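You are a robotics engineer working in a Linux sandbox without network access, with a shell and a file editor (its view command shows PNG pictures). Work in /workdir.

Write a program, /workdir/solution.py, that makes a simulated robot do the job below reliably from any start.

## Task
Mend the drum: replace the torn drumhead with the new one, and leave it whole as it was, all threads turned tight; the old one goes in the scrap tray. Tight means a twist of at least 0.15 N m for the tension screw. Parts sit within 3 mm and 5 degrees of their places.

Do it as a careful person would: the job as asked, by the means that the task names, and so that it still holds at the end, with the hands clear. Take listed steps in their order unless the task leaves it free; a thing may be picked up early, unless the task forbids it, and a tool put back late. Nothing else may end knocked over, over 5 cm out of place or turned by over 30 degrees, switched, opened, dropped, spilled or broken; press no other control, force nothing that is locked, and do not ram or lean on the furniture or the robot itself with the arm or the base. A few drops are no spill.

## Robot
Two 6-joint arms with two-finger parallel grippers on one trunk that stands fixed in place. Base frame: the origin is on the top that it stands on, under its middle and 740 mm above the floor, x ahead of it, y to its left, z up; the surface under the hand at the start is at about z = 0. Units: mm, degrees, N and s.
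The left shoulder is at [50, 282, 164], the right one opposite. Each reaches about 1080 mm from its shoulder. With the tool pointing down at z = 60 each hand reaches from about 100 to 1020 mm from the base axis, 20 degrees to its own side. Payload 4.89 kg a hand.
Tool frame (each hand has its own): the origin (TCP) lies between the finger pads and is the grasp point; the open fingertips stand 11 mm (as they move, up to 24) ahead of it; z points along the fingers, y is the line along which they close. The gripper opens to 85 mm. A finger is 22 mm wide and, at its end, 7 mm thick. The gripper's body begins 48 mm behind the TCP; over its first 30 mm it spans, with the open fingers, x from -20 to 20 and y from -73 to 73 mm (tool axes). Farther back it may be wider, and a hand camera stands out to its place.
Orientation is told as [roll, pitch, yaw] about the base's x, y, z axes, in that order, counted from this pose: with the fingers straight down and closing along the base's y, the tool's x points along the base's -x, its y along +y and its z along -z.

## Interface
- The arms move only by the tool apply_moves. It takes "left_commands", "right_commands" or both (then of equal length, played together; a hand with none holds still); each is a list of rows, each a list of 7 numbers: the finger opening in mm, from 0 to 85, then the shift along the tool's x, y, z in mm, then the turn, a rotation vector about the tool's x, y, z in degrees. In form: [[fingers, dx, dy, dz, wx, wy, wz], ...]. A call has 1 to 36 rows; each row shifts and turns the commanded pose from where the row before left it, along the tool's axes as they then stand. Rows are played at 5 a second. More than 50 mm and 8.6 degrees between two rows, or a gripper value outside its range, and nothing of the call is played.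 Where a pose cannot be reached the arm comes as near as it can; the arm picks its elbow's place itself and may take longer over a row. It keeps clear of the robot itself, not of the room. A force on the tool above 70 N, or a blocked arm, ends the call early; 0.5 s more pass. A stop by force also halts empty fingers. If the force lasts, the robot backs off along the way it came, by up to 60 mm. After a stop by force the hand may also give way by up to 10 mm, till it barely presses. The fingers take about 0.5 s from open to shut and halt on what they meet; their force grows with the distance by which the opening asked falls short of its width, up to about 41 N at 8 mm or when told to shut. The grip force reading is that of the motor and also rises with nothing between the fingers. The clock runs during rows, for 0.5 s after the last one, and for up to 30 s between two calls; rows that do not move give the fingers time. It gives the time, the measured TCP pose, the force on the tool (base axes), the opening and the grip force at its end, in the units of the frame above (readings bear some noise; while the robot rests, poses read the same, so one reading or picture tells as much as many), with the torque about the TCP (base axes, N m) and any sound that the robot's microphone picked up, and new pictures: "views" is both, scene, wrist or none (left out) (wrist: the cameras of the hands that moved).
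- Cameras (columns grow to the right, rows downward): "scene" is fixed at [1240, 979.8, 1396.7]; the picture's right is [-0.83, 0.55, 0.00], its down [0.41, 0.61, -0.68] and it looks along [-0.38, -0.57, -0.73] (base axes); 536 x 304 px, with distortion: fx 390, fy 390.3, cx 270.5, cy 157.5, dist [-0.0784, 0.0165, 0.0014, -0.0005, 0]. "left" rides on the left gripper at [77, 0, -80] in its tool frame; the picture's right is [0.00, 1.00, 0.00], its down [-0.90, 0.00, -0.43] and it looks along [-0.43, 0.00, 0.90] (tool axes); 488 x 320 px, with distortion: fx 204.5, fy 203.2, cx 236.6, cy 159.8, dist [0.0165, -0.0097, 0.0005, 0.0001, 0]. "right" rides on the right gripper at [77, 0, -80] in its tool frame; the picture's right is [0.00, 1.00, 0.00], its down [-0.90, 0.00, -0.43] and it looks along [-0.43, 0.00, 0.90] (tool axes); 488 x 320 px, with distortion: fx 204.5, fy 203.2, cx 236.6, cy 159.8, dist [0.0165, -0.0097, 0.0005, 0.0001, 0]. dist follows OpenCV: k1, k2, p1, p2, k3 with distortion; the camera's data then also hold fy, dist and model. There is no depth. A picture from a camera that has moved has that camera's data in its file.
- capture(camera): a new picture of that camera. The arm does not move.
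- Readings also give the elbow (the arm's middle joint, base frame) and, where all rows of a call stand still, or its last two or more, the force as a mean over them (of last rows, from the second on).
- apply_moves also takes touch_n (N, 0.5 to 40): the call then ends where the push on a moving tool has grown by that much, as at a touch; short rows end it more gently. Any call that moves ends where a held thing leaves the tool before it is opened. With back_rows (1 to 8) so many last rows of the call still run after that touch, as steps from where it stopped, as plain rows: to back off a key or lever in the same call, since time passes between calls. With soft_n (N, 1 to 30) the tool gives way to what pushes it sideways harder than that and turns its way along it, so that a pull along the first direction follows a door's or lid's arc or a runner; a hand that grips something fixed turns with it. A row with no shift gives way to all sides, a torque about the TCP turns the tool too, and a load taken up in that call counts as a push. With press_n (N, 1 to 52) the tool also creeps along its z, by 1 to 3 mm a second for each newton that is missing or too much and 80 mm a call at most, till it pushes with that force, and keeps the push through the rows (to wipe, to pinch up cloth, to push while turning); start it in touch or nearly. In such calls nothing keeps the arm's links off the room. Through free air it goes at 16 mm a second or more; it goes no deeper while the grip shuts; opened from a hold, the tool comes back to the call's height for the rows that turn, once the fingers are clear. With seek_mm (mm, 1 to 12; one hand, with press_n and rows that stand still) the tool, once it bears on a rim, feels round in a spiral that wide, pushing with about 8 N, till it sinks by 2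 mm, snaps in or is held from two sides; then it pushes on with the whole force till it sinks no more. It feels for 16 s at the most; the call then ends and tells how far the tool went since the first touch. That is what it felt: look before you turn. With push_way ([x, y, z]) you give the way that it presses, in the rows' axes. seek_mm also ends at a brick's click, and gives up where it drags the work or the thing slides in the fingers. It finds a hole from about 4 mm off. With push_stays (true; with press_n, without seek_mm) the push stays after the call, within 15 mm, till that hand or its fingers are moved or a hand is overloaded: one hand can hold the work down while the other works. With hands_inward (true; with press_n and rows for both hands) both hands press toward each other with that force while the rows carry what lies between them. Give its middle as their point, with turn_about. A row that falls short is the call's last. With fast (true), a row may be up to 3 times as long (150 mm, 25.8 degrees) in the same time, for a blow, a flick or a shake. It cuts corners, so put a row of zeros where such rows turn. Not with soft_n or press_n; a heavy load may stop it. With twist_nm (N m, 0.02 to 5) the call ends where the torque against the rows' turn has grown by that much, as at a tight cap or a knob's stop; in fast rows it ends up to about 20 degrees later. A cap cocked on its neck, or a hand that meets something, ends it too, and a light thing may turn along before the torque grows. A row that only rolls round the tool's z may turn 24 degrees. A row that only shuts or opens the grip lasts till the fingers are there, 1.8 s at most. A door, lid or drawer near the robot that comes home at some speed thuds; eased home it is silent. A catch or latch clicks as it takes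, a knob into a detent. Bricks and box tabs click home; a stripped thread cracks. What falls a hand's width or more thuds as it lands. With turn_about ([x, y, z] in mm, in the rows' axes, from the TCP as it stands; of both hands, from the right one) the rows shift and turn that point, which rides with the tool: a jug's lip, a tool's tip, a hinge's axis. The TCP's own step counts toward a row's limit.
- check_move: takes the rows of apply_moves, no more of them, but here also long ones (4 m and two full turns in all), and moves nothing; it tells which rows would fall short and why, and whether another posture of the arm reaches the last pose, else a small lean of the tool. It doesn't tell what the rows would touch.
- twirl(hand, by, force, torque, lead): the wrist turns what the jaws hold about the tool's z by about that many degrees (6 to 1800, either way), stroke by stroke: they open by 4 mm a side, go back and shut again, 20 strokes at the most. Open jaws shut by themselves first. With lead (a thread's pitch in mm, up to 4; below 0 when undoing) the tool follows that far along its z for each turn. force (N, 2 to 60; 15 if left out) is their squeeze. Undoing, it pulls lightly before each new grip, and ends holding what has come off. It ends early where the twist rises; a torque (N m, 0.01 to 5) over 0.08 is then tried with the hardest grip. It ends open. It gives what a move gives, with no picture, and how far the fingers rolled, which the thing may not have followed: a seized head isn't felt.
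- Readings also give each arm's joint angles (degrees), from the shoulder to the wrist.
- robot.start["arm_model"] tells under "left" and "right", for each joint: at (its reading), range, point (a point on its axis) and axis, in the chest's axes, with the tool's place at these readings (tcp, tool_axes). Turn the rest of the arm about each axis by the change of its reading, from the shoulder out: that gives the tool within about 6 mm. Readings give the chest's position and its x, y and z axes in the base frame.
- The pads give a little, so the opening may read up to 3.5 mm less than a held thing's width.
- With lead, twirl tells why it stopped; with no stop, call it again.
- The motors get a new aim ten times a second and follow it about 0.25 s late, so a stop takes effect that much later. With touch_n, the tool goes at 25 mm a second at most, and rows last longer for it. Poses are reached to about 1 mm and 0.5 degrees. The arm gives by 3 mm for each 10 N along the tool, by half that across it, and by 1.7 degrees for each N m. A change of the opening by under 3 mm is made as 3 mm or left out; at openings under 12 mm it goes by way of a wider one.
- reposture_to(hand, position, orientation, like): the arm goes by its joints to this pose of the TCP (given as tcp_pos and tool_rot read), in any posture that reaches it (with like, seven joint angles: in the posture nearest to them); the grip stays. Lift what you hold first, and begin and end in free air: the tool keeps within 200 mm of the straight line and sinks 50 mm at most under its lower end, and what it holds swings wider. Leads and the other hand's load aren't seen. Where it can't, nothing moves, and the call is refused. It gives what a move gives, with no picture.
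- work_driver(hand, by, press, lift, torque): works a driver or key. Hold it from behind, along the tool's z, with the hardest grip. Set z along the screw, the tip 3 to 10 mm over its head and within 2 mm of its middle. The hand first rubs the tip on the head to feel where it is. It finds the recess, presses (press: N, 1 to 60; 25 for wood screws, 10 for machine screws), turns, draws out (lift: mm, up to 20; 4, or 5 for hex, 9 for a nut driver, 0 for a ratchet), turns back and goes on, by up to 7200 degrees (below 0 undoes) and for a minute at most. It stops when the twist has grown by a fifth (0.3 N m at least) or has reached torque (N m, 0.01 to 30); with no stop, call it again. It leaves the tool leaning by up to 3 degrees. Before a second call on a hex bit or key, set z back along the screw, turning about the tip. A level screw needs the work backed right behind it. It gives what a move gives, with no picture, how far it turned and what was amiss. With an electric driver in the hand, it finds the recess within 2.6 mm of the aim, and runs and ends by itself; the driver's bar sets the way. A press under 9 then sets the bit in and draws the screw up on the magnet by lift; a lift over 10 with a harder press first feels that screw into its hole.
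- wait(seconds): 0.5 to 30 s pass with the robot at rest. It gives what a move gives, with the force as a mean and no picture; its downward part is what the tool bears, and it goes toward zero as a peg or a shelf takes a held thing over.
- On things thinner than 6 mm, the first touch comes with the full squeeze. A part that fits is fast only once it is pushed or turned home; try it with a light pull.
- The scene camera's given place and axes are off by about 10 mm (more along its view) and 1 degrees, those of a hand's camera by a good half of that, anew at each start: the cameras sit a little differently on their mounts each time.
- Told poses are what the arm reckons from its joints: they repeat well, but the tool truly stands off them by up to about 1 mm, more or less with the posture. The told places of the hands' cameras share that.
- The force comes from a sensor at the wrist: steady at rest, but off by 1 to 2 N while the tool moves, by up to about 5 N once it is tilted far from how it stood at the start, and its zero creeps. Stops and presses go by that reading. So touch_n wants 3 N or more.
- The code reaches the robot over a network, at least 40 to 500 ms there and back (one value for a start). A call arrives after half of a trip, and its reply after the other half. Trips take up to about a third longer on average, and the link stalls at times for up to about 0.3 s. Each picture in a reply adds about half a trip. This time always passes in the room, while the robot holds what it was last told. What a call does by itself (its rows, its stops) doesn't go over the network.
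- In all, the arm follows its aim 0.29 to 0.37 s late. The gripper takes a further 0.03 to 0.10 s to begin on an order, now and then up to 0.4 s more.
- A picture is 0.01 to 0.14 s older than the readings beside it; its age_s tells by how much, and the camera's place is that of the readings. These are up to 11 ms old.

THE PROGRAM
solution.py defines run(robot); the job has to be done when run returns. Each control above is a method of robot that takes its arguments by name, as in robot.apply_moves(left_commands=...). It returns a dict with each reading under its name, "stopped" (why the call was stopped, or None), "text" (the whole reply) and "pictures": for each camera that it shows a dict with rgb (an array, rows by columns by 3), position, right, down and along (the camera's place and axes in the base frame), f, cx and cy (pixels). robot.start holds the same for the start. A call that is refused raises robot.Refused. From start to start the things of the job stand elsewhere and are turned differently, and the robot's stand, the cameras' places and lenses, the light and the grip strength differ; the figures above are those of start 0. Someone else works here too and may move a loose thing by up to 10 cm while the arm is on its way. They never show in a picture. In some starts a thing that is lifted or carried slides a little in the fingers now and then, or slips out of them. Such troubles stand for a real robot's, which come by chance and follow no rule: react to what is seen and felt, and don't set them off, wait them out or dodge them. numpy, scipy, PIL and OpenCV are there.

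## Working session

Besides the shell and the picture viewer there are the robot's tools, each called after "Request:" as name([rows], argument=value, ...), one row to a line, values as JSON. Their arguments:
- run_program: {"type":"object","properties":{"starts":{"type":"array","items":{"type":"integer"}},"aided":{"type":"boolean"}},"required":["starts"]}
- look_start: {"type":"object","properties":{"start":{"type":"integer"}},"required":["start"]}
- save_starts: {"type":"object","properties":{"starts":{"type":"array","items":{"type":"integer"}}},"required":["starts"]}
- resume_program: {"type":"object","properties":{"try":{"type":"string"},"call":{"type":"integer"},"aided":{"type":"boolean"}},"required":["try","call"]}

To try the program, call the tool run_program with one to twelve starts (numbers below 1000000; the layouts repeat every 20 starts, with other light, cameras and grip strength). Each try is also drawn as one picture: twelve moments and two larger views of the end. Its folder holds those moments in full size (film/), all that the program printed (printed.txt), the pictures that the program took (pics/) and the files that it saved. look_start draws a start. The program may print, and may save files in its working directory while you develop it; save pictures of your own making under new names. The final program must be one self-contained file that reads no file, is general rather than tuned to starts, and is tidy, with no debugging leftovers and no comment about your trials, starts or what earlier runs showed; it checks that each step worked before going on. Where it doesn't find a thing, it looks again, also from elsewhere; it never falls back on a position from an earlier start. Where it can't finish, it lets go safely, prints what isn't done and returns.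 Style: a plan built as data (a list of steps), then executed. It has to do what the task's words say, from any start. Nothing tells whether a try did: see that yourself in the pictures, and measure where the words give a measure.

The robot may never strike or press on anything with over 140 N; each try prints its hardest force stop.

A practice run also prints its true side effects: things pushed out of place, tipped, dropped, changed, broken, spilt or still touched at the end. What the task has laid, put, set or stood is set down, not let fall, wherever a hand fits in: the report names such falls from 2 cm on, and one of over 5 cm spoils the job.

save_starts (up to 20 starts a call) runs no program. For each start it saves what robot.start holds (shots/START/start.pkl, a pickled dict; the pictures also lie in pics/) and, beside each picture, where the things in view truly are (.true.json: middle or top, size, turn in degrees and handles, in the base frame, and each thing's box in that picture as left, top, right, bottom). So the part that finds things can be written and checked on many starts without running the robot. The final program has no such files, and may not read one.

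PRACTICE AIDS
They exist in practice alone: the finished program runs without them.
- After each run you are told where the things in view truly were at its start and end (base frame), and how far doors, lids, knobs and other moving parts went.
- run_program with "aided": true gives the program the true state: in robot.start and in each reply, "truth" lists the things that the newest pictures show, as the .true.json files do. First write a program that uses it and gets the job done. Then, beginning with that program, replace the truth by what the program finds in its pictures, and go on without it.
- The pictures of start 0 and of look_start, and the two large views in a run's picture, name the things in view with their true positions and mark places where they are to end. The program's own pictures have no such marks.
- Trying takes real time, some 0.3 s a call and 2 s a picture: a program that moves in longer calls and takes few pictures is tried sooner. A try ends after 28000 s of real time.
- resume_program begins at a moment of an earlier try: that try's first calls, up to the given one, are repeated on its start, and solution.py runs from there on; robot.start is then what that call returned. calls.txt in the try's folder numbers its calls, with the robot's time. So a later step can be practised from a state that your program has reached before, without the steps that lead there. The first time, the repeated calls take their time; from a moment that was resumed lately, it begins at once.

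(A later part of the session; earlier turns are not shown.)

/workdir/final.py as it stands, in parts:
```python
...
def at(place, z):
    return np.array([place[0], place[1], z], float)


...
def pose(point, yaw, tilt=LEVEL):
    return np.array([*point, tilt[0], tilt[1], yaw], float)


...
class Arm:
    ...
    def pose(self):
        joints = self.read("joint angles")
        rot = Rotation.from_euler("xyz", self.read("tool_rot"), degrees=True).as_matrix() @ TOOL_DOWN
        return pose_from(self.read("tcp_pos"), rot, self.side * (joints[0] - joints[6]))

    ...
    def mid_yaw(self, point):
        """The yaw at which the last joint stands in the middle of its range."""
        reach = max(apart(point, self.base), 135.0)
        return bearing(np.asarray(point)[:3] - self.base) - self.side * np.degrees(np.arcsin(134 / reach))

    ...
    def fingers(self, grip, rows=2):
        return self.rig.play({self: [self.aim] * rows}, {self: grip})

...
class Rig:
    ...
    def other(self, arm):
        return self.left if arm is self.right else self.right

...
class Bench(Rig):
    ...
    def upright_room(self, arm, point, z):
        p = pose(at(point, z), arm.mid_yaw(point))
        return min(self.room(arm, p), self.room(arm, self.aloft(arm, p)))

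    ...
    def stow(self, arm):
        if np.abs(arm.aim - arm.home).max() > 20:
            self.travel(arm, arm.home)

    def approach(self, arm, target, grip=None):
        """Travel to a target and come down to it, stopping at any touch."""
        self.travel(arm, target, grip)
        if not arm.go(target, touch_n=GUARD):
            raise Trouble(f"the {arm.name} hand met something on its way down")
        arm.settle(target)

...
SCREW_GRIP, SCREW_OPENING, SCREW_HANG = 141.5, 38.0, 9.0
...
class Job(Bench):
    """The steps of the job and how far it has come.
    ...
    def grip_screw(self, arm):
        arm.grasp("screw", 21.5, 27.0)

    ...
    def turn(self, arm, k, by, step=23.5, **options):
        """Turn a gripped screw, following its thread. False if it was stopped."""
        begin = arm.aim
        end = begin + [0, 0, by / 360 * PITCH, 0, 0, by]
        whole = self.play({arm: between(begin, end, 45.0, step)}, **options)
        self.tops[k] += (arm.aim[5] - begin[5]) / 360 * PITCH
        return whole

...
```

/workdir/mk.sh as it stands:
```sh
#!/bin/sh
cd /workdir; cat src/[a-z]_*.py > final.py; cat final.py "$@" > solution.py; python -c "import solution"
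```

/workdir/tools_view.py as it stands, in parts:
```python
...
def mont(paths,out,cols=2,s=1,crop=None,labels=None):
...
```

View /workdir/runs/048_start408/film.png

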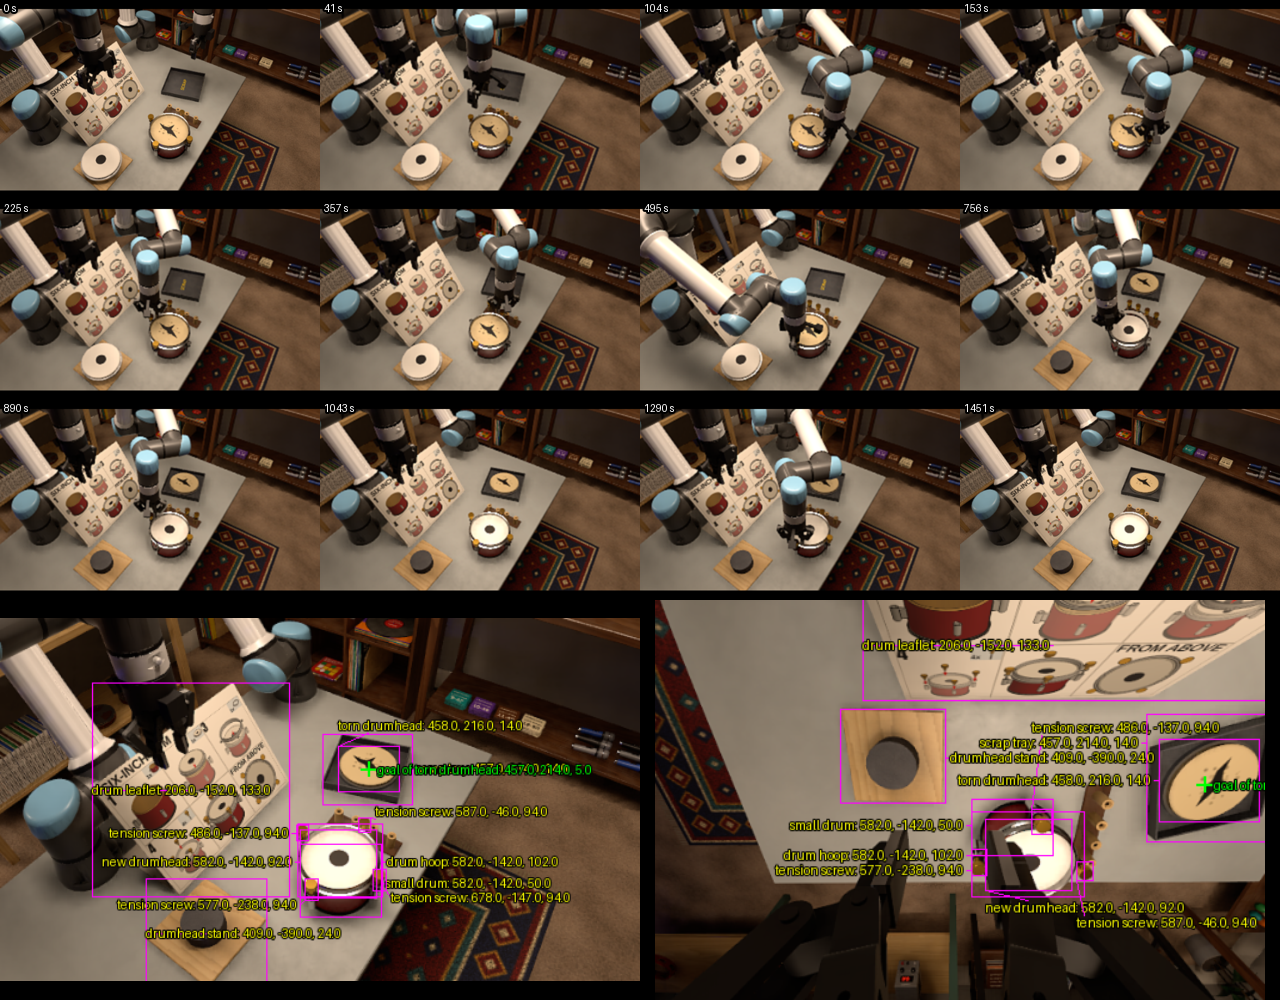

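```bash
cd /workdir && ls runs/048_start408 runs/048_start408/film | head -40; tail -22 runs/048_start408/calls.txt | cut -c1-200; cat runs/048_start408/printed.txt; tail -3 runs/048_start411/calls.txt | cut -c1-200
```

```text
runs/048_start408:
calls.txt
film
film.png
pics
printed.txt
solution.py

runs/048_start408/film:
00_0s.png
01_41s.png
02_104s.png
03_153s.png
04_225s.png
05_357s.png
06_495s.png
07_756s.png
08_890s.png
09_1043s.png
10_1290s.png
11_1451s.png
641 1419.9 s apply_moves
642 1420.9 s apply_moves
643 1421.8 s apply_moves
644 1422.8 s apply_moves
645 1424.2 s apply_moves
646 1426.0 s apply_moves
647 1426.0 s capture
648 1428.4 s apply_moves
649 1432.7 s apply_moves
650 1433.6 s apply_moves
651 1435.2 s apply_moves
652 1436.2 s apply_moves
653 1437.5 s apply_moves
654 1438.5 s apply_moves
655 1439.8 s apply_moves
656 1441.2 s apply_moves
657 1442.1 s apply_moves
658 1443.1 s apply_moves
659 1444.0 s apply_moves
660 1445.0 s apply_moves
661 1446.3 s apply_moves
662 1450.7 s apply_moves
The drum is mended.
688 1548.8 s apply_moves
689 1550.2 s apply_moves
690 1554.1 s apply_moves
```

```bash
cd /workdir && cat > v/exp_tight2.py <<'E'

def run(robot):
    job=Job(robot)
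    job.places.update({'drum':np.array([582.,-142,177]),'leaflet':np.array([206.,-152,0])})
    for xy in ((587,-46),(486,-137),(577,-238),(678,-147)):
        point=at(xy,SCREW_GRIP)
        arm=max(job.arms,key=lambda arm:min(job.upright_room(arm,point,SCREW_GRIP),30.0))
        job.stow(job.other(arm)); job.approach(arm,pose(point,arm.mid_yaw(point)),SCREW_OPENING); us=[]
        for _ in range(4): arm.fingers(arm.grip,1); us.append(arm.twist)
        u=np.mean(us); job.grip_screw(arm); out=[]; y0=arm.pose[5]
        for s in [2.0]*18:
            job.turn(arm,0,s); out.append(f'{arm.pose[5]-y0:.0f}:{arm.twist-u:.2f}')
        arm.fingers(SCREW_OPENING); print(xy,*out)
E
./mk.sh v/exp_tight2.py
```

```text
(no output)
```

Request:
resume_program(try="048_start408", call=662, aided=true)

```text
start 408: the program ran to its end; ended at 1579 s after 110 calls; force stops 0; side effects: none; picture: runs/049_start408/film.png
truly, at the start (base frame, mm): small drum middle [585.0, -147.0, 50.0], turned 133.0 degrees; new drumhead middle [409.0, -390.0, 40.0], turned 88.0 degrees; drum hoop middle [585.0, -147.0, 102.0], turned 133.0 degrees; tension screw middle [489.0, -144.0, 94.0], turned 133.0 degrees; tension screw middle [581.0, -243.0, 94.0], turned 133.0 degrees; tension screw middle [681.0, -151.0, 94.0], turned 133.0 degrees; tension screw middle [588.0, -51.0, 94.0], turned 133.0 degrees; torn drumhead middle [585.0, -147.0, 92.0], turned 133.0 degrees; scrap tray top [457.0, 214.0, 5.0], turned 107.0 degrees; scrap tray middle [457.0, 214.0, 14.0], turned 107.0 degrees; screw stand middle [560.0, 13.0, 23.0], turned 91.0 degrees; drum leaflet middle [205.0, -152.0, 133.0], turned 90.0 degrees; drumhead stand middle [409.0, -390.0, 24.0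], turned 88.0 degrees
truly, at the end (base frame, mm): small drum middle [582.0, -141.0, 50.0], turned 132.0 degrees; new drumhead middle [582.0, -141.0, 92.0], turned 108.0 degrees; drum hoop middle [582.0, -142.0, 102.0], turned 132.0 degrees; tension screw middle [486.0, -137.0, 94.0], turned -109.0 degrees; tension screw middle [577.0, -237.0, 94.0], turned -110.0 degrees; tension screw middle [678.0, -146.0, 94.0], turned -114.0 degrees; tension screw middle [587.0, -46.0, 94.0], turned -61.0 degrees; torn drumhead middle [458.0, 216.0, 14.0], turned 134.0 degrees; scrap tray top [457.0, 214.0, 5.0], turned 107.0 degrees; screw stand middle [560.0, 13.0, 23.0], turned 91.0 degrees; drum leaflet middle [206.0, -152.0, 133.0], turned 90.0 degrees; drumhead stand middle [409.0, -390.0, 24.0], turned 88.0 degrees; scrap tray middle [457.0, 214.0, 14.0], turned 107.0 degrees
(587, -46) 2:-0.24 4:-0.22 6:-0.19 8:-0.17 10:-0.15 12:-0.12 14:-0.10 16:-0.08 18:-0.05 20:-0.04 22:-0.03 24:-0.02 26:-0.03 28:-0.03 30:-0.03 32:-0.04 34:-0.02 36:-0.02
(486, -137) 1:-0.14 3:-0.23 5:-0.27 8:-0.25 9:-0.22 11:-0.21 13:-0.18 15:-0.16 17:-0.13 20:-0.11 22:-0.08 24:-0.07 26:-0.05 28:-0.03 30:-0.04 32:-0.03 34:-0.04 36:-0.03
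(577, -238) 2:-0.13 3:-0.18 6:-0.24 7:-0.21 10:-0.19 11:-0.17 14:-0.15 15:-0.13 17:-0.12 19:-0.09 22:-0.07 24:-0.03 26:-0.03 28:-0.03 30:-0.03 32:-0.02 34:-0.02 36:-0.03
(678, -147) 1:-0.26 4:-0.23 6:-0.22 8:-0.19 10:-0.18 12:-0.15 14:-0.14 16:-0.11 18:-0.09 20:-0.06 22:-0.04 24:-0.03 26:-0.04 28:-0.03 30:-0.04 32:-0.04 34:-0.04 36:-0.04
```

```bash
cd /workdir && ./mk.sh && cmp solution.py runs/048_start408/solution.py && echo same
```

```text
same
```

Request:
run_program(starts=[412,413,414,415,416,417,418,419,521,528,538,545])

```text
start 412: the program ran to its end; ended at 1459 s after 668 calls; force stops 0; side effects: none; picture: runs/050_start412/film.png
truly, at the start (base frame, mm): small drum middle [470.0, -98.0, 50.0], turned 98.0 degrees; new drumhead middle [445.0, -325.0, 40.0], turned 100.0 degrees; drum hoop middle [470.0, -98.0, 102.0], turned 98.0 degrees; tension screw middle [394.0, -40.0, 94.0], turned 98.0 degrees; tension screw middle [413.0, -174.0, 94.0], turned 98.0 degrees; tension screw middle [547.0, -155.0, 94.0], turned 98.0 degrees; tension screw middle [528.0, -21.0, 94.0], turned 98.0 degrees; torn drumhead middle [470.0, -98.0, 92.0], turned 98.0 degrees; scrap tray top [451.0, 300.0, 5.0], turned 115.0 degrees; scrap tray middle [451.0, 300.0, 14.0], turned 115.0 degrees; drumhead stand middle [445.0, -325.0, 24.0], turned 100.0 degrees; screw stand middle [454.0, 93.0, 23.0], turned 92.0 degrees
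truly, at the end (base frame, mm): small drum middle [469.0, -99.0, 50.0], turned 98.0 degrees; new drumhead middle [470.0, -100.0, 92.0], turned 130.0 degrees; drum hoop middle [470.0, -99.0, 102.0], turned 98.0 degrees; tension screw middle [393.0, -41.0, 94.0], turned -174.0 degrees; tension screw middle [411.0, -175.0, 94.0], turned -163.0 degrees; tension screw middle [546.0, -157.0, 94.0], turned 158.0 degrees; tension screw middle [527.0, -22.0, 94.0], turned 153.0 degrees; torn drumhead middle [453.0, 300.0, 14.0], turned 98.0 degrees; scrap tray top [451.0, 300.0, 5.0], turned 115.0 degrees; drum leaflet middle [197.0, -98.0, 133.0], turned 89.0 degrees; drumhead stand middle [445.0, -325.0, 24.0], turned 100.0 degrees; scrap tray middle [451.0, 300.0, 14.0], turned 115.0 degrees
The drum is mended.

start 413: the program ran to its end; ended at 1687 s after 695 calls; force stops 0; side effects: none; picture: runs/050_start413/film.png
truly, at the start (base frame, mm): small drum middle [592.0, -119.0, 50.0], turned 97.0 degrees; new drumhead middle [416.0, -329.0, 40.0], turned 94.0 degrees; drum hoop middle [592.0, -119.0, 102.0], turned 97.0 degrees; tension screw middle [516.0, -59.0, 94.0], turned 97.0 degrees; tension screw middle [532.0, -194.0, 94.0], turned 97.0 degrees; tension screw middle [667.0, -178.0, 94.0], turned 97.0 degrees; tension screw middle [651.0, -44.0, 94.0], turned 97.0 degrees; torn drumhead middle [592.0, -119.0, 92.0], turned 97.0 degrees; scrap tray top [454.0, 298.0, 5.0], turned 97.0 degrees; scrap tray middle [454.0, 298.0, 14.0], turned 97.0 degrees; screw stand middle [524.0, 74.0, 23.0], turned 101.0 degrees; drumhead stand middle [416.0, -329.0, 24.0], turned 94.0 degrees
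truly, at the end (base frame, mm): small drum middle [595.0, -113.0, 50.0], turned 95.0 degrees; new drumhead middle [595.0, -113.0, 92.0], turned 110.0 degrees; drum hoop middle [594.0, -114.0, 102.0], turned 95.0 degrees; tension screw middle [521.0, -52.0, 94.0], turned 172.0 degrees; tension screw middle [533.0, -187.0, 94.0], turned 134.0 degrees; tension screw middle [669.0, -175.0, 94.0], turned -177.0 degrees; tension screw middle [656.0, -39.0, 94.0], turned 177.0 degrees; torn drumhead middle [455.0, 300.0, 14.0], turned 101.0 degrees; scrap tray top [454.0, 298.0, 5.0], turned 97.0 degrees; drumhead stand middle [416.0, -329.0, 24.0], turned 94.0 degrees; drum leaflet middle [200.0, -75.0, 133.0], turned 90.0 degrees; scrap tray middle [454.0, 298.0, 14.0], turned 97.0 degrees
The drum is mended.

start 414: the program ran to its end; ended at 1572 s after 682 calls; force stops 0; side effects: none; picture: runs/050_start414/film.png
truly, at the start (base frame, mm): small drum middle [537.0, -86.0, 50.0], turned 54.0 degrees; new drumhead middle [410.0, -338.0, 40.0], turned 88.0 degrees; drum hoop middle [537.0, -86.0, 102.0], turned 54.0 degrees; tension screw middle [522.0, 9.0, 94.0], turned 54.0 degrees; tension screw middle [442.0, -101.0, 94.0], turned 54.0 degrees; tension screw middle [552.0, -180.0, 94.0], turned 54.0 degrees; tension screw middle [632.0, -70.0, 94.0], turned 54.0 degrees; torn drumhead middle [537.0, -86.0, 92.0], turned 54.0 degrees; scrap tray top [461.0, 266.0, 5.0], turned 92.0 degrees; screw stand middle [453.0, 98.0, 23.0], turned 101.0 degrees; drumhead stand middle [410.0, -338.0, 24.0], turned 88.0 degrees; scrap tray middle [461.0, 266.0, 14.0], turned 92.0 degrees
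truly, at the end (base frame, mm): small drum middle [538.0, -87.0, 50.0], turned 54.0 degrees; new drumhead middle [537.0, -87.0, 92.0], turned 118.0 degrees; drum hoop middle [538.0, -88.0, 102.0], turned 54.0 degrees; tension screw middle [523.0, 8.0, 94.0], turned 136.0 degrees; tension screw middle [443.0, -101.0, 94.0], turned 136.0 degrees; tension screw middle [552.0, -181.0, 94.0], turned 138.0 degrees; tension screw middle [633.0, -72.0, 94.0], turned 146.0 degrees; torn drumhead middle [462.0, 265.0, 14.0], turned 53.0 degrees; scrap tray top [461.0, 266.0, 5.0], turned 92.0 degrees; drumhead stand middle [410.0, -338.0, 24.0], turned 88.0 degrees; drum leaflet middle [197.0, -88.0, 133.0], turned 92.0 degrees; scrap tray middle [461.0, 266.0, 14.0], turned 92.0 degrees
The drum is mended.

start 415: the program ran to its end; ended at 1852 s after 737 calls; force stops 0; side effects: none; picture: runs/050_start415/film.png
truly, at the start (base frame, mm): small drum middle [498.0, -110.0, 50.0], turned 81.0 degrees; new drumhead middle [442.0, -311.0, 40.0], turned 92.0 degrees; drum hoop middle [498.0, -110.0, 102.0], turned 81.0 degrees; tension screw middle [441.0, -33.0, 94.0], turned 81.0 degrees; tension screw middle [420.0, -167.0, 94.0], turned 81.0 degrees; tension screw middle [554.0, -188.0, 94.0], turned 81.0 degrees; tension screw middle [575.0, -53.0, 94.0], turned 81.0 degrees; torn drumhead middle [498.0, -110.0, 92.0], turned 81.0 degrees; scrap tray top [457.0, 295.0, 5.0], turned 84.0 degrees; screw stand middle [518.0, 62.0, 23.0], turned 90.0 degrees; scrap tray middle [457.0, 295.0, 14.0], turned 84.0 degrees; drumhead stand middle [442.0, -311.0, 24.0], turned 92.0 degrees; drum leaflet middle [200.0, -75.0, 133.0], turned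 90.0 degrees
truly, at the end (base frame, mm): small drum middle [498.0, -111.0, 50.0], turned 88.0 degrees; new drumhead middle [499.0, -111.0, 92.0], turned 121.0 degrees; drum hoop middle [499.0, -111.0, 102.0], turned 88.0 degrees; tension screw middle [432.0, -41.0, 94.0], turned 147.0 degrees; tension screw middle [428.0, -177.0, 94.0], turned 167.0 degrees; tension screw middle [564.0, -181.0, 94.0], turned 146.0 degrees; tension screw middle [568.0, -45.0, 94.0], turned 173.0 degrees; torn drumhead middle [461.0, 298.0, 14.0], turned 86.0 degrees; scrap tray top [457.0, 295.0, 5.0], turned 84.0 degrees; drumhead stand middle [442.0, -311.0, 24.0], turned 92.0 degrees; drum leaflet middle [200.0, -75.0, 133.0], turned 90.0 degrees; scrap tray middle [457.0, 295.0, 14.0], turned 84.0 degrees
put the hoop back: the hoop's ears are not over the lugs
The drum is mended.

start 416: the program ran to its end; ended at 1484 s after 706 calls; force stops 0; side effects: none; picture: runs/050_start416/film.png
truly, at the start (base frame, mm): small drum middle [514.0, -63.0, 50.0], turned 99.0 degrees; new drumhead middle [446.0, -343.0, 40.0], turned 113.0 degrees; drum hoop middle [514.0, -63.0, 102.0], turned 99.0 degrees; tension screw middle [436.0, -6.0, 94.0], turned 99.0 degrees; tension screw middle [457.0, -140.0, 94.0], turned 99.0 degrees; tension screw middle [591.0, -119.0, 94.0], turned 99.0 degrees; tension screw middle [570.0, 15.0, 94.0], turned 99.0 degrees; torn drumhead middle [514.0, -63.0, 92.0], turned 99.0 degrees; scrap tray top [458.0, 254.0, 5.0], turned 100.0 degrees; screw stand middle [513.0, 89.0, 23.0], turned 89.0 degrees; drumhead stand middle [446.0, -343.0, 24.0], turned 113.0 degrees; scrap tray middle [458.0, 254.0, 14.0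], turned 100.0 degrees
truly, at the end (base frame, mm): small drum middle [514.0, -59.0, 50.0], turned 98.0 degrees; new drumhead middle [514.0, -59.0, 92.0], turned 126.0 degrees; drum hoop middle [513.0, -59.0, 102.0], turned 98.0 degrees; tension screw middle [437.0, -1.0, 94.0], turned 159.0 degrees; tension screw middle [456.0, -135.0, 94.0], turned -179.0 degrees; tension screw middle [590.0, -116.0, 94.0], turned 176.0 degrees; tension screw middle [571.0, 18.0, 94.0], turned -178.0 degrees; torn drumhead middle [458.0, 255.0, 14.0], turned 99.0 degrees; scrap tray top [458.0, 254.0, 5.0], turned 100.0 degrees; drum leaflet middle [199.0, -82.0, 133.0], turned 90.0 degrees; drumhead stand middle [446.0, -343.0, 24.0], turned 113.0 degrees; scrap tray middle [458.0, 254.0, 14.0], turned 100.0 degrees
The drum is mended.

start 417: the program ran to its end; ended at 1640 s after 720 calls; force stops 0; side effects: none; picture: runs/050_start417/film.png
truly, at the start (base frame, mm): small drum middle [506.0, -72.0, 50.0], turned 70.0 degrees; new drumhead middle [435.0, -340.0, 40.0], turned 104.0 degrees; drum hoop middle [506.0, -72.0, 102.0], turned 70.0 degrees; tension screw middle [465.0, 15.0, 94.0], turned 70.0 degrees; tension screw middle [419.0, -113.0, 94.0], turned 70.0 degrees; tension screw middle [547.0, -159.0, 94.0], turned 70.0 degrees; tension screw middle [593.0, -31.0, 94.0], turned 70.0 degrees; torn drumhead middle [506.0, -72.0, 92.0], turned 70.0 degrees; scrap tray top [459.0, 305.0, 5.0], turned 98.0 degrees; scrap tray middle [459.0, 305.0, 14.0], turned 98.0 degrees; screw stand middle [505.0, 123.0, 23.0], turned 77.0 degrees; drumhead stand middle [435.0, -340.0, 24.0], turned 104.0 degrees
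truly, at the end (base frame, mm): small drum middle [502.0, -66.0, 50.0], turned 66.0 degrees; new drumhead middle [502.0, -66.0, 92.0], turned 106.0 degrees; drum hoop middle [503.0, -66.0, 102.0], turned 66.0 degrees; tension screw middle [467.0, 24.0, 94.0], turned -149.0 degrees; tension screw middle [413.0, -101.0, 94.0], turned 156.0 degrees; tension screw middle [537.0, -155.0, 94.0], turned -162.0 degrees; tension screw middle [591.0, -30.0, 94.0], turned 146.0 degrees; torn drumhead middle [459.0, 307.0, 14.0], turned 71.0 degrees; scrap tray top [459.0, 305.0, 5.0], turned 98.0 degrees; drum leaflet middle [207.0, -88.0, 133.0], turned 90.0 degrees; drumhead stand middle [435.0, -340.0, 24.0], turned 104.0 degrees; scrap tray middle [459.0, 305.0, 14.0], turned 98.0 degrees
put the hoop back: what the left hand held has left its fingers
The drum is mended.

start 418: the program ran to its end; ended at 1526 s after 706 calls; force stops 0; side effects: none; picture: runs/050_start418/film.png
truly, at the start (base frame, mm): small drum middle [619.0, -222.0, 50.0], turned 114.0 degrees; new drumhead middle [407.0, -337.0, 40.0], turned 88.0 degrees; drum hoop middle [619.0, -222.0, 102.0], turned 114.0 degrees; tension screw middle [529.0, -187.0, 94.0], turned 114.0 degrees; tension screw middle [584.0, -312.0, 94.0], turned 114.0 degrees; tension screw middle [708.0, -257.0, 94.0], turned 114.0 degrees; tension screw middle [654.0, -133.0, 94.0], turned 114.0 degrees; torn drumhead middle [619.0, -222.0, 92.0], turned 114.0 degrees; scrap tray top [474.0, 257.0, 5.0], turned 89.0 degrees; screw stand middle [513.0, 57.0, 23.0], turned 109.0 degrees; drumhead stand middle [407.0, -337.0, 24.0], turned 88.0 degrees; scrap tray middle [474.0, 257.0,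 14.0], turned 89.0 degrees; drum leaflet middle [197.0, -43.0, 133.0], turned 89.0 degrees
truly, at the end (base frame, mm): small drum middle [617.0, -219.0, 50.0], turned 113.0 degrees; new drumhead middle [617.0, -219.0, 92.0], turned 95.0 degrees; drum hoop middle [618.0, -219.0, 102.0], turned 113.0 degrees; tension screw middle [528.0, -182.0, 94.0], turned -161.0 degrees; tension screw middle [581.0, -307.0, 94.0], turned -164.0 degrees; tension screw middle [706.0, -255.0, 94.0], turned -161.0 degrees; tension screw middle [653.0, -130.0, 94.0], turned -168.0 degrees; torn drumhead middle [475.0, 258.0, 14.0], turned 115.0 degrees; scrap tray top [474.0, 257.0, 5.0], turned 89.0 degrees; drumhead stand middle [407.0, -337.0, 24.0], turned 88.0 degrees; scrap tray middle [474.0, 257.0, 14.0], turned 89.0 degrees; drum leaflet middle [197.0, -43.0, 133.0], turned 89.0 degrees
The drum is mended.

start 419: the program ran to its end; ended at 1541 s after 711 calls; force stops 0; side effects: none; picture: runs/050_start419/film.png
truly, at the start (base frame, mm): small drum middle [608.0, -102.0, 50.0], turned 99.0 degrees; new drumhead middle [422.0, -317.0, 40.0], turned 77.0 degrees; drum hoop middle [608.0, -102.0, 102.0], turned 99.0 degrees; tension screw middle [531.0, -45.0, 94.0], turned 99.0 degrees; tension screw middle [551.0, -180.0, 94.0], turned 99.0 degrees; tension screw middle [686.0, -159.0, 94.0], turned 99.0 degrees; tension screw middle [665.0, -25.0, 94.0], turned 99.0 degrees; torn drumhead middle [608.0, -102.0, 92.0], turned 99.0 degrees; scrap tray top [454.0, 258.0, 5.0], turned 95.0 degrees; drumhead stand middle [422.0, -317.0, 24.0], turned 77.0 degrees; scrap tray middle [454.0, 258.0, 14.0], turned 95.0 degrees; screw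 stand middle [528.0, 69.0, 23.0], turned 89.0 degrees; drum leaflet middle [199.0, -65.0, 133.0], turned 90.0 degrees
truly, at the end (base frame, mm): small drum middle [604.0, -102.0, 50.0], turned 98.0 degrees; new drumhead middle [604.0, -102.0, 92.0], turned 85.0 degrees; drum hoop middle [605.0, -102.0, 102.0], turned 98.0 degrees; tension screw middle [527.0, -44.0, 94.0], turned 169.0 degrees; tension screw middle [546.0, -178.0, 94.0], turned 176.0 degrees; tension screw middle [680.0, -159.0, 94.0], turned 171.0 degrees; tension screw middle [661.0, -25.0, 94.0], turned -176.0 degrees; torn drumhead middle [454.0, 260.0, 14.0], turned 100.0 degrees; scrap tray top [454.0, 258.0, 5.0], turned 95.0 degrees; drumhead stand middle [422.0, -317.0, 24.0], turned 77.0 degrees; drum leaflet middle [199.0, -65.0, 133.0], turned 90.0 degrees; scrap tray middle [454.0, 258.0, 14.0], turned 95.0 degrees
put in screw 1: what the left hand held has left its fingers
The drum is mended.

start 521: the program ran to its end; ended at 1455 s after 691 calls; force stops 0; side effects: none; picture: runs/050_start521/film.png
truly, at the start (base frame, mm): small drum middle [614.0, -225.0, 50.0], turned 99.0 degrees; new drumhead middle [410.0, -320.0, 40.0], turned 90.0 degrees; drum hoop middle [614.0, -225.0, 102.0], turned 99.0 degrees; tension screw middle [537.0, -168.0, 94.0], turned 99.0 degrees; tension screw middle [558.0, -302.0, 94.0], turned 99.0 degrees; tension screw middle [692.0, -281.0, 94.0], turned 99.0 degrees; tension screw middle [671.0, -147.0, 94.0], turned 99.0 degrees; torn drumhead middle [614.0, -225.0, 92.0], turned 99.0 degrees; scrap tray top [464.0, 273.0, 5.0], turned 107.0 degrees; screw stand middle [548.0, 63.0, 23.0], turned 112.0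 degrees; drumhead stand middle [410.0, -320.0, 24.0], turned 90.0 degrees; scrap tray middle [464.0, 273.0, 14.0], turned 107.0 degrees; drum leaflet middle [201.0, -77.0, 133.0], turned 91.0 degrees
truly, at the end (base frame, mm): small drum middle [612.0, -222.0, 50.0], turned 98.0 degrees; new drumhead middle [612.0, -222.0, 92.0], turned 111.0 degrees; drum hoop middle [613.0, -223.0, 102.0], turned 98.0 degrees; tension screw middle [535.0, -164.0, 94.0], turned 178.0 degrees; tension screw middle [555.0, -299.0, 94.0], turned -175.0 degrees; tension screw middle [689.0, -279.0, 94.0], turned 173.0 degrees; tension screw middle [670.0, -145.0, 94.0], turned 162.0 degrees; torn drumhead middle [462.0, 275.0, 14.0], turned 101.0 degrees; scrap tray top [464.0, 273.0, 5.0], turned 107.0 degrees; drumhead stand middle [410.0, -320.0, 24.0], turned 90.0 degrees; drum leaflet middle [201.0, -77.0, 133.0], turned 91.0 degrees; scrap tray middle [464.0, 273.0, 14.0], turned 107.0 degrees
The drum is mended.

start 528: the program ran to its end; ended at 1548 s after 675 calls; force stops 0; side effects: none; picture: runs/050_start528/film.png
truly, at the start (base frame, mm): small drum middle [585.0, -147.0, 50.0], turned 133.0 degrees; new drumhead middle [409.0, -390.0, 40.0], turned 88.0 degrees; drum hoop middle [585.0, -147.0, 102.0], turned 133.0 degrees; tension screw middle [489.0, -144.0, 94.0], turned 133.0 degrees; tension screw middle [581.0, -243.0, 94.0], turned 133.0 degrees; tension screw middle [681.0, -151.0, 94.0], turned 133.0 degrees; tension screw middle [588.0, -51.0, 94.0], turned 133.0 degrees; torn drumhead middle [585.0, -147.0, 92.0], turned 133.0 degrees; scrap tray top [457.0, 214.0, 5.0], turned 107.0 degrees; scrap tray middle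 [457.0, 214.0, 14.0], turned 107.0 degrees; drumhead stand middle [409.0, -390.0, 24.0], turned 88.0 degrees; screw stand middle [560.0, 13.0, 23.0], turned 91.0 degrees; drum leaflet middle [205.0, -152.0, 133.0], turned 90.0 degrees
truly, at the end (base frame, mm): small drum middle [583.0, -151.0, 50.0], turned 135.0 degrees; new drumhead middle [583.0, -150.0, 92.0], turned 115.0 degrees; drum hoop middle [584.0, -150.0, 102.0], turned 135.0 degrees; tension screw middle [487.0, -150.0, 94.0], turned -138.0 degrees; tension screw middle [583.0, -247.0, 94.0], turned 165.0 degrees; tension screw middle [679.0, -151.0, 94.0], turned -179.0 degrees; tension screw middle [584.0, -55.0, 94.0], turned -95.0 degrees; torn drumhead middle [459.0, 214.0, 14.0], turned 132.0 degrees; scrap tray top [457.0, 214.0, 5.0], turned 107.0 degrees; drum leaflet middle [206.0, -152.0, 133.0], turned 90.0 degrees; drumhead stand middle [409.0, -390.0, 24.0], turned 88.0 degrees; scrap tray middle [457.0, 214.0, 14.0], turned 107.0 degrees
The drum is mended.

start 538: the program ran to its end; ended at 1794 s after 765 calls; force stops 0; side effects: none; picture: runs/050_start538/film.png
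truly, at the start (base frame, mm): small drum middle [619.0, -222.0, 50.0], turned 114.0 degrees; new drumhead middle [407.0, -337.0, 40.0], turned 88.0 degrees; drum hoop middle [619.0, -222.0, 102.0], turned 114.0 degrees; tension screw middle [529.0, -187.0, 94.0], turned 114.0 degrees; tension screw middle [584.0, -312.0, 94.0], turned 114.0 degrees; tension screw middle [708.0, -257.0, 94.0], turned 114.0 degrees; tension screw middle [654.0, -133.0, 94.0], turned 114.0 degrees; torn drumhead middle [619.0, -222.0, 92.0], turned 114.0 degrees; scrap tray top [474.0, 257.0, 5.0], turned 89.0 degrees; drumhead stand middle [407.0, -337.0, 24.0], turned 88.0 degrees; screw stand middle [513.0, 57.0, 23.0], turned 109.0 degrees; scrap tray middle [474.0, 257.0, 14.0], turned 89.0 degrees; drum leaflet middle [197.0, -43.0, 133.0], turned 89.0 degrees
truly, at the end (base frame, mm): small drum middle [526.0, -135.0, 50.0], turned 106.0 degrees; new drumhead middle [526.0, -135.0, 92.0], turned 111.0 degrees; drum hoop middle [527.0, -137.0, 102.0], turned 111.0 degrees; tension screw middle [488.0, 47.0, 41.0], turned -1.0 degrees; tension screw middle [579.0, 79.0, 41.0], turned 4.0 degrees; tension screw middle [437.0, 27.0, 63.0], turned -153.0 degrees; tension screw middle [534.0, 63.0, 41.0], turned -6.0 degrees; torn drumhead middle [473.0, 259.0, 14.0], turned 115.0 degrees; scrap tray top [474.0, 257.0, 5.0], turned 89.0 degrees; drum leaflet middle [197.0, -43.0, 133.0], turned 89.0 degrees; drumhead stand middle [407.0, -337.0, 24.0], turned 88.0 degrees
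put in screw 1: the screw has not taken the thread
put in screw 1: the fallen screw was not found
put in screw 1: the fallen screw was not found
put in screw 1: the fallen screw was not found
put in screw 1: the fallen screw was not found
Not done: put in screw 1; put in screw 3; put in screw 2; put in screw 4; run screw 1 down; run screw 3 down; run screw 2 down; run screw 4 down; tighten screw 1; tighten screw 3; tighten screw 2; tighten screw 4; slide the drum back; clear the hands

start 545: the program ran to its end; ended at 1577 s after 718 calls; force stops 0; side effects: none; picture: runs/050_start545/film.png
truly, at the start (base frame, mm): small drum middle [557.0, -12.0, 50.0], turned 89.0 degrees; new drumhead middle [444.0, -227.0, 40.0], turned 96.0 degrees; drum hoop middle [557.0, -12.0, 102.0], turned 89.0 degrees; tension screw middle [490.0, 58.0, 94.0], turned 89.0 degrees; tension screw middle [487.0, -78.0, 94.0], turned 89.0 degrees; tension screw middle [623.0, -81.0, 94.0], turned 89.0 degrees; tension screw middle [626.0, 55.0, 94.0], turned 89.0 degrees; torn drumhead middle [557.0, -12.0, 92.0], turned 89.0 degrees; scrap tray top [467.0, 349.0, 5.0], turned 85.0 degrees; drumhead stand middle [444.0, -227.0, 24.0], turned 96.0 degrees; scrap tray middle [467.0, 349.0, 14.0], turned 85.0 degrees; screw stand middle [514.0, 155.0, 23.0], turned 88.0 degrees; drum leaflet middle [199.0, 8.0, 133.0], turned 91.0 degrees
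truly, at the end (base frame, mm): small drum middle [559.0, -13.0, 50.0], turned 89.0 degrees; new drumhead middle [559.0, -12.0, 92.0], turned 94.0 degrees; drum hoop middle [559.0, -13.0, 102.0], turned 179.0 degrees; tension screw middle [492.0, 56.0, 94.0], turned 177.0 degrees; tension screw middle [490.0, -79.0, 94.0], turned 172.0 degrees; tension screw middle [625.0, -82.0, 94.0], turned 170.0 degrees; tension screw middle [628.0, 54.0, 94.0], turned 177.0 degrees; torn drumhead middle [469.0, 351.0, 14.0], turned 89.0 degrees; scrap tray top [468.0, 349.0, 5.0], turned 85.0 degrees; drumhead stand middle [444.0, -227.0, 24.0], turned 96.0 degrees; scrap tray middle [468.0, 349.0, 14.0], turned 85.0 degrees
put the hoop back: the hoop's ears are not over the lugs
The drum is mended.
```

View /workdir/runs/050_start538/film.png

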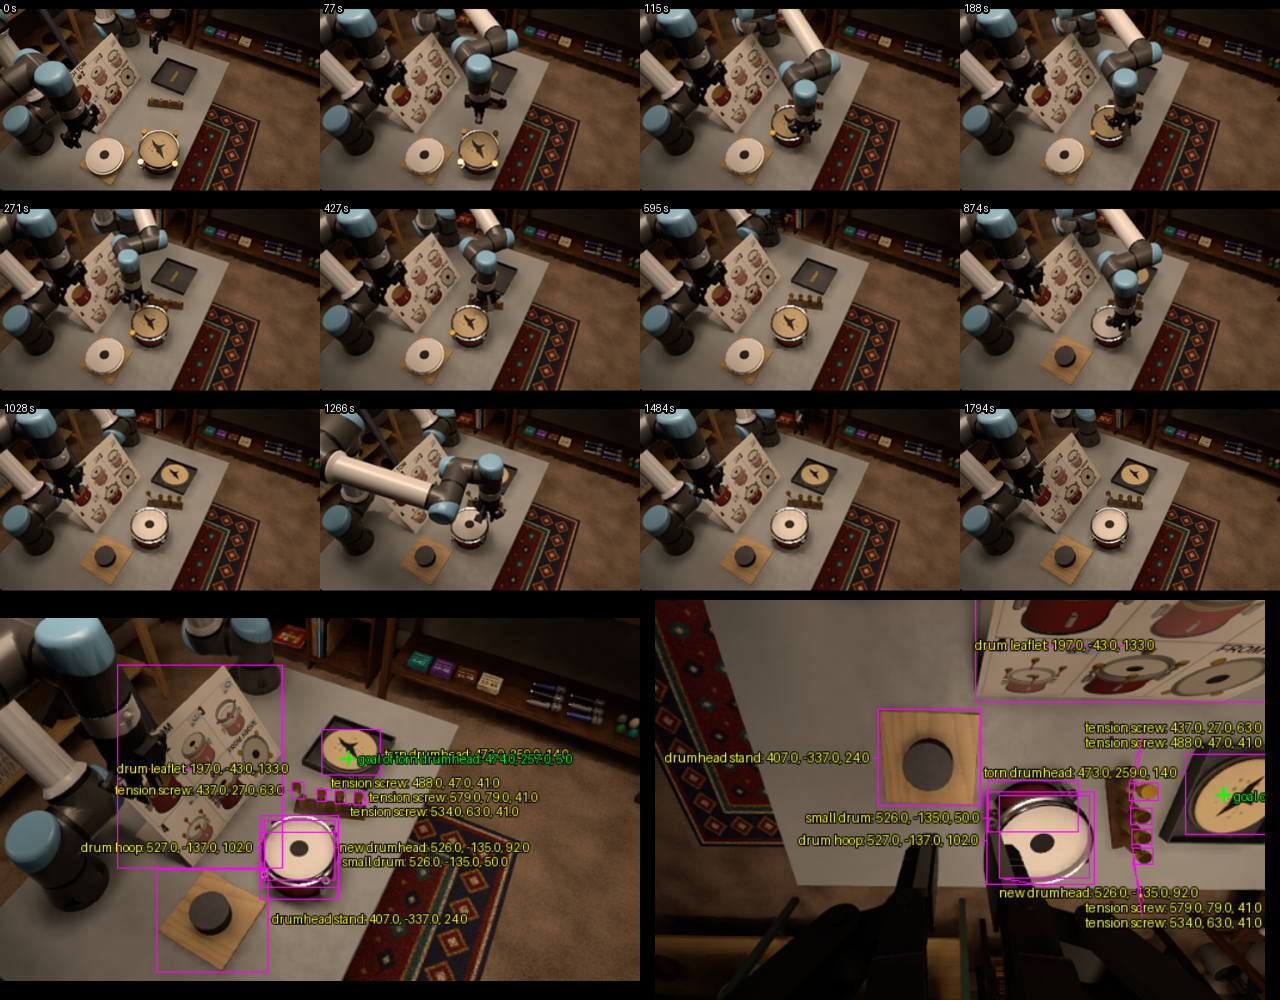

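```bash
cd /workdir; ls runs/050_start538/pics | grep png | tr '\n' ' '; grep -c . runs/050_start538/calls.txt; grep capture runs/050_start538/calls.txt | awk '{printf "%s(%s) ",$1,$2}'; cat tools_view.py | head -30
```

```text
000_left.png 000_right.png 000_scene.png 002_left.png 003_right.png 006_left.png 007_right.png 011_right.png 014_right.png 016_right.png 018_right.png 023_left.png 026_left.png 028_left.png 030_left.png 033_left.png 048_left.png 050_left.png 101_left.png 111_left.png 113_left.png 158_left.png 169_left.png 172_left.png 216_left.png 223_left.png 225_left.png 271_left.png 282_left.png 285_left.png 287_left.png 306_left.png 308_left.png 311_right.png 331_left.png 334_right.png 336_right.png 355_right.png 362_right.png 365_left.png 367_left.png 375_left.png 384_left.png 386_left.png 392_left.png 394_left.png 396_left.png 423_left.png 425_left.png 428_left.png 434_left.png 436_left.png 439_right.png 442_left.png 444_left.png 446_left.png 448_left.png 451_left.png 458_left.png 460_left.png 462_left.png 468_left.png 470_left.png 474_right.png 477_left.png 479_left.png 481_left.png 483_left.png 485_left.png 488_right.png 490_right.png 493_left.png 496_left.png 498_left.png 500_left.png 503_right.png 505_right.png 507_right.png 509_right.png 511_right.png 513_right.png 515_right.png 517_right.png 519_right.png 523_left.png 526_right.png 528_right.png 531_left.png 533_left.png 536_right.png 538_right.png 540_right.png 542_right.png 544_right.png 548_left.png 551_right.png 553_right.png 555_right.png 558_left.png 561_right.png 563_right.png 565_right.png 567_right.png 570_left.png 574_left.png 576_left.png 580_right.png 582_right.png 584_right.png 586_right.png 588_right.png 591_left.png 593_left.png 595_left.png 597_left.png 599_left.png 601_left.png 603_left.png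 605_left.png 608_right.png 611_right.png 614_left.png 616_left.png 619_right.png 621_right.png 623_right.png 625_right.png 627_right.png 630_left.png 633_right.png 635_right.png 637_right.png 640_left.png 643_right.png 646_right.png 648_right.png 650_right.png 653_left.png 657_left.png 659_left.png 662_right.png 664_right.png 666_right.png 668_right.png 670_right.png 673_left.png 675_left.png 677_left.png 680_left.png 682_left.png 684_left.png 686_left.png 688_left.png 691_right.png 693_right.png 696_left.png 698_left.png 701_right.png 703_right.png 705_right.png 707_right.png 709_right.png 712_left.png 716_right.png 718_right.png 720_right.png 723_left.png 726_right.png 728_right.png 730_right.png 732_right.png 735_left.png 739_left.png 741_left.png 744_right.png 746_right.png 748_right.png 750_right.png 752_right.png 756_left.png 758_left.png 760_left.png 762_left.png 764_left.png 766_left.png 768_left.png 770_left.png 773_right.png 775_right.png 778_left.png 780_left.png 783_right.png 785_right.png 787_right.png 789_right.png 791_right.png 793_right.png 795_right.png 797_right.png 801_left.png 804_right.png 806_right.png 808_right.png 811_left.png 814_right.png 816_right.png 818_right.png 820_right.png 823_left.png 765
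2(2.0) 3(3.4) 5(6.5) 6(8.0) 9(19.4) 11(22.1) 13(24.0) 15(26.7) 18(40.6) 20(48.7) 22(50.6) 24(52.6) 26(69.3) 37(97.0) 39(99.0) 79(193.9) 87(214.7) 89(218.2) 128(315.4) 138(337.9) 140(341.1) 180(437.9) 186(456.3) 188(459.6) 231(561.3) 241(585.0) 243(595.7) 245(599.6) 263(641.2) 265(644.3) 268(650.3) 286(711.5) 289(716.8) 291(719.8) 309(774.3) 315(788.4) 318(798.7) 320(803.0) 328(827.2) 336(841.0) 338(843.9) 344(858.9) 346(862.5) 348(865.7) 374(915.1) 376(918.8) 378(925.0) 384(941.7) 386(945.1) 389(953.0) 392(959.9) 394(965.8) 396(968.4) 398(971.9) 400(975.4) 407(996.8) 409(1000.2) 411(1004.0) 417(1020.5) 419(1023.8) 422(1031.6) 425(1038.4) 427(1044.3) 429(1046.9) 431(1050.4) 433(1053.9) 436(1065.1) 438(1071.1) 441(1079.4) 443(1082.9) 445(1086.4) 447(1093.2) 450(1102.7) 452(1110.1) 454(1112.0) 456(1113.9) 458(1117.5) 460(1121.0) 462(1126.3) 464(1134.9) 466(1138.4) 469(1144.6) 472(1151.8) 474(1157.8) 477(1164.2) 479(1169.3) 482(1177.8) 484(1184.0) 486(1190.1) 488(1192.0) 490(1193.9) 493(1201.6) 496(1211.2) 498(1214.7) 500(1218.2) 503(1223.2) 506(1227.8) 508(1229.7) 510(1233.2) 512(1238.9) 515(1246.8) 519(1254.6) 521(1258.1) 524(1266.7) 526(1271.2) 528(1277.1) 530(1280.9) 532(1286.8) 535(1295.1) 537(1298.6) 539(1303.0) 541(1309.6) 543(1312.7) 545(1316.2) 547(1319.7) 549(1322.7) 552(1329.2) 554(1335.2) 557(1340.7) 559(1345.7) 562(1354.2) 564(1360.4) 566(1366.4) 568(1368.3) 570(1370.3) 573(1377.9) 576(1387.5) 578(1391.0) 580(1394.5) 583(1399.7) 586(1404.0) 588(1405.9) 590(1409.4) 592(1415.2) 595(1423.1) 599(1430.9) 601(1434.2) 604(1442.8) 606(1447.1) 608(1453.0) 610(1456.7) 612(1462.7) 615(1471.0) 617(1474.5) 619(1478.0) 621(1484.5) 623(1487.5) 625(1491.2) 627(1494.7) 629(1498.5) 632(1505.7) 634(1511.7) 637(1517.2) 639(1522.2) 642(1530.6) 644(1536.8) 646(1542.8) 648(1544.7) 650(1546.6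) 653(1554.3) 656(1563.8) 658(1567.3) 660(1570.8) 663(1576.0) 666(1581.5) 668(1583.4) 670(1586.9) 672(1592.9) 675(1600.6) 679(1608.4) 681(1612.6) 684(1620.5) 686(1624.9) 688(1630.9) 690(1634.6) 692(1640.6) 695(1648.9) 697(1652.4) 699(1655.9) 701(1662.5) 703(1665.4) 705(1668.9) 707(1672.4) 709(1676.3) 712(1683.5) 714(1689.5) 717(1695.8) 719(1700.8) 722(1709.5) 724(1715.7) 726(1721.7) 728(1723.6) 730(1725.5) 732(1727.5) 734(1730.1) 736(1732.6) 739(1742.6) 742(1752.3) 744(1755.8) 746(1759.3) 749(1765.3) 752(1769.8) 754(1771.7) 756(1775.2) 758(1781.0) 761(1788.7) import sys, json, pickle, numpy as np, cv2
def up(path, out, s=3, crop=None):
    im=cv2.imread(path)
    if crop: im=im[crop[1]:crop[3],crop[0]:crop[2]]
    cv2.imwrite(out, cv2.resize(im,None,fx=s,fy=s,interpolation=cv2.INTER_CUBIC))
def mont(paths,out,cols=2,s=1,crop=None,labels=None):
    ims=[]
    for i,p in enumerate(paths):
        im=cv2.imread(p) if isinstance(p,str) else p
        if crop: im=im[crop[1]:crop[3],crop[0]:crop[2]]
        im=cv2.resize(im,None,fx=s,fy=s,interpolation=cv2.INTER_CUBIC)
        lab = labels[i] if labels else (p[-30:] if isinstance(p,str) else str(i))
        cv2.putText(im,lab,(3,12),cv2.FONT_HERSHEY_SIMPLEX,0.4,(0,255,0),1)
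        ims.append(im)
    h=max(i.shape[0] for i in ims); w=max(i.shape[1] for i in ims)
    rows=(len(ims)+cols-1)//cols
    M=np.zeros((rows*h,cols*w,3),np.uint8)
    for k,im in enumerate(ims):
        M[k//cols*h:k//cols*h+im.shape[0],k%cols*w:k%cols*w+im.shape[1]]=im
    cv2.imwrite(out,M)
```

```bash
cd /workdir && python - <<'E'
from tools_view import mont
d='runs/050_start538/pics/'
mont([d+n+'.png' for n in '331_left 334_right 355_right 362_right 365_left 367_left 375_left 384_left 386_left 392_left 394_left 396_left 423_left 425_left 428_left 434_left'.split()],'v/m538.png',cols=4,s=1,crop=(60,0,430,240))
E
sed -n 340,392p runs/050_start538/calls.txt | awk '{printf "%s(%s)%s ",$1,$2,substr($4,1,1)}'
```

```text
340(852.8)a 341(854.3)a 342(856.2)a 343(858.7)a 344(858.9)c 345(862.3)a 346(862.5)c 347(865.4)a 348(865.7)c 349(871.5)a 350(874.1)a 351(875.6)a 352(876.7)a 353(881.4)a 354(882.7)a 355(883.8)a 356(884.9)a 357(885.9)a 358(888.7)a 359(891.2)a 360(892.9)a 361(894.6)a 362(895.7)a 363(897.6)a 364(898.7)a 365(900.2)a 366(901.3)a 367(902.8)a 368(904.0)a 369(905.7)a 370(907.4)a 371(912.1)a 372(913.2)a 373(914.9)a 374(915.1)c 375(918.5)a 376(918.8)c 377(924.8)a 378(925.0)c 379(927.1)a 380(931.8)a 381(937.9)a 382(939.4)a 383(941.5)a 384(941.7)c 385(944.8)a 386(945.1)c 387(949.2)a 388(952.8)a 389(953.0)c 390(956.9)a 391(959.6)a 392(959.9)c 
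```

View /workdir/v/m538.png

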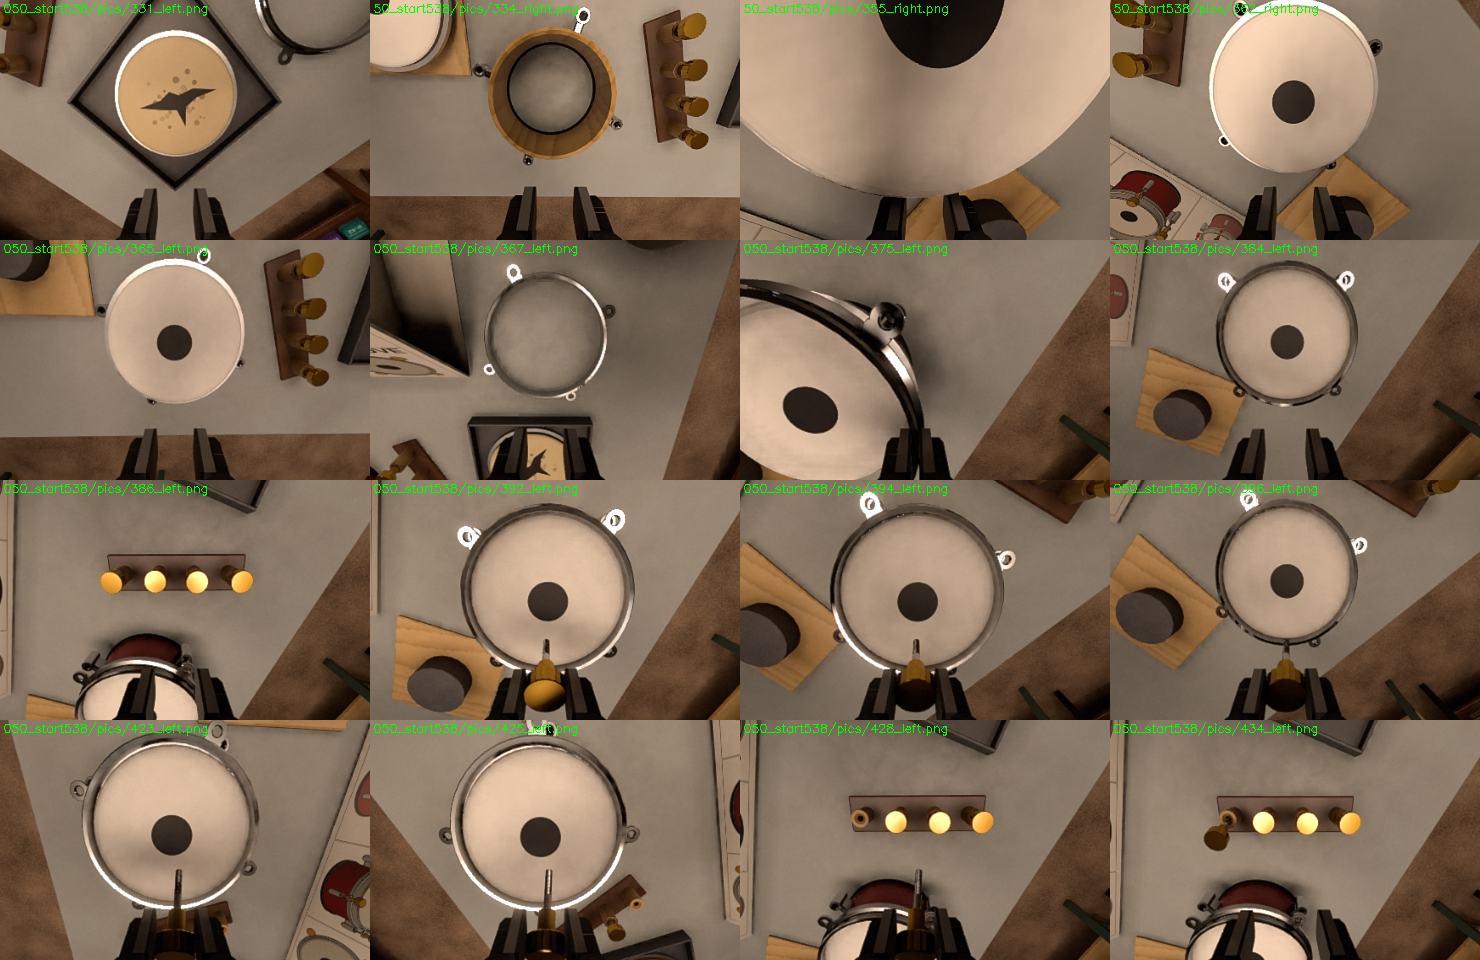

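```bash
cd /workdir && ./mk.sh src/dev.py && python - <<'E'
from tools_view import mont
d='runs/050_start538/pics/'
mont([d+n+'.png' for n in '384_left 396_left 423_left 425_left'.split()],'v/m538.png',cols=2,s=2.2,crop=(100,0,400,250))
E
```

```text
(no output)
```

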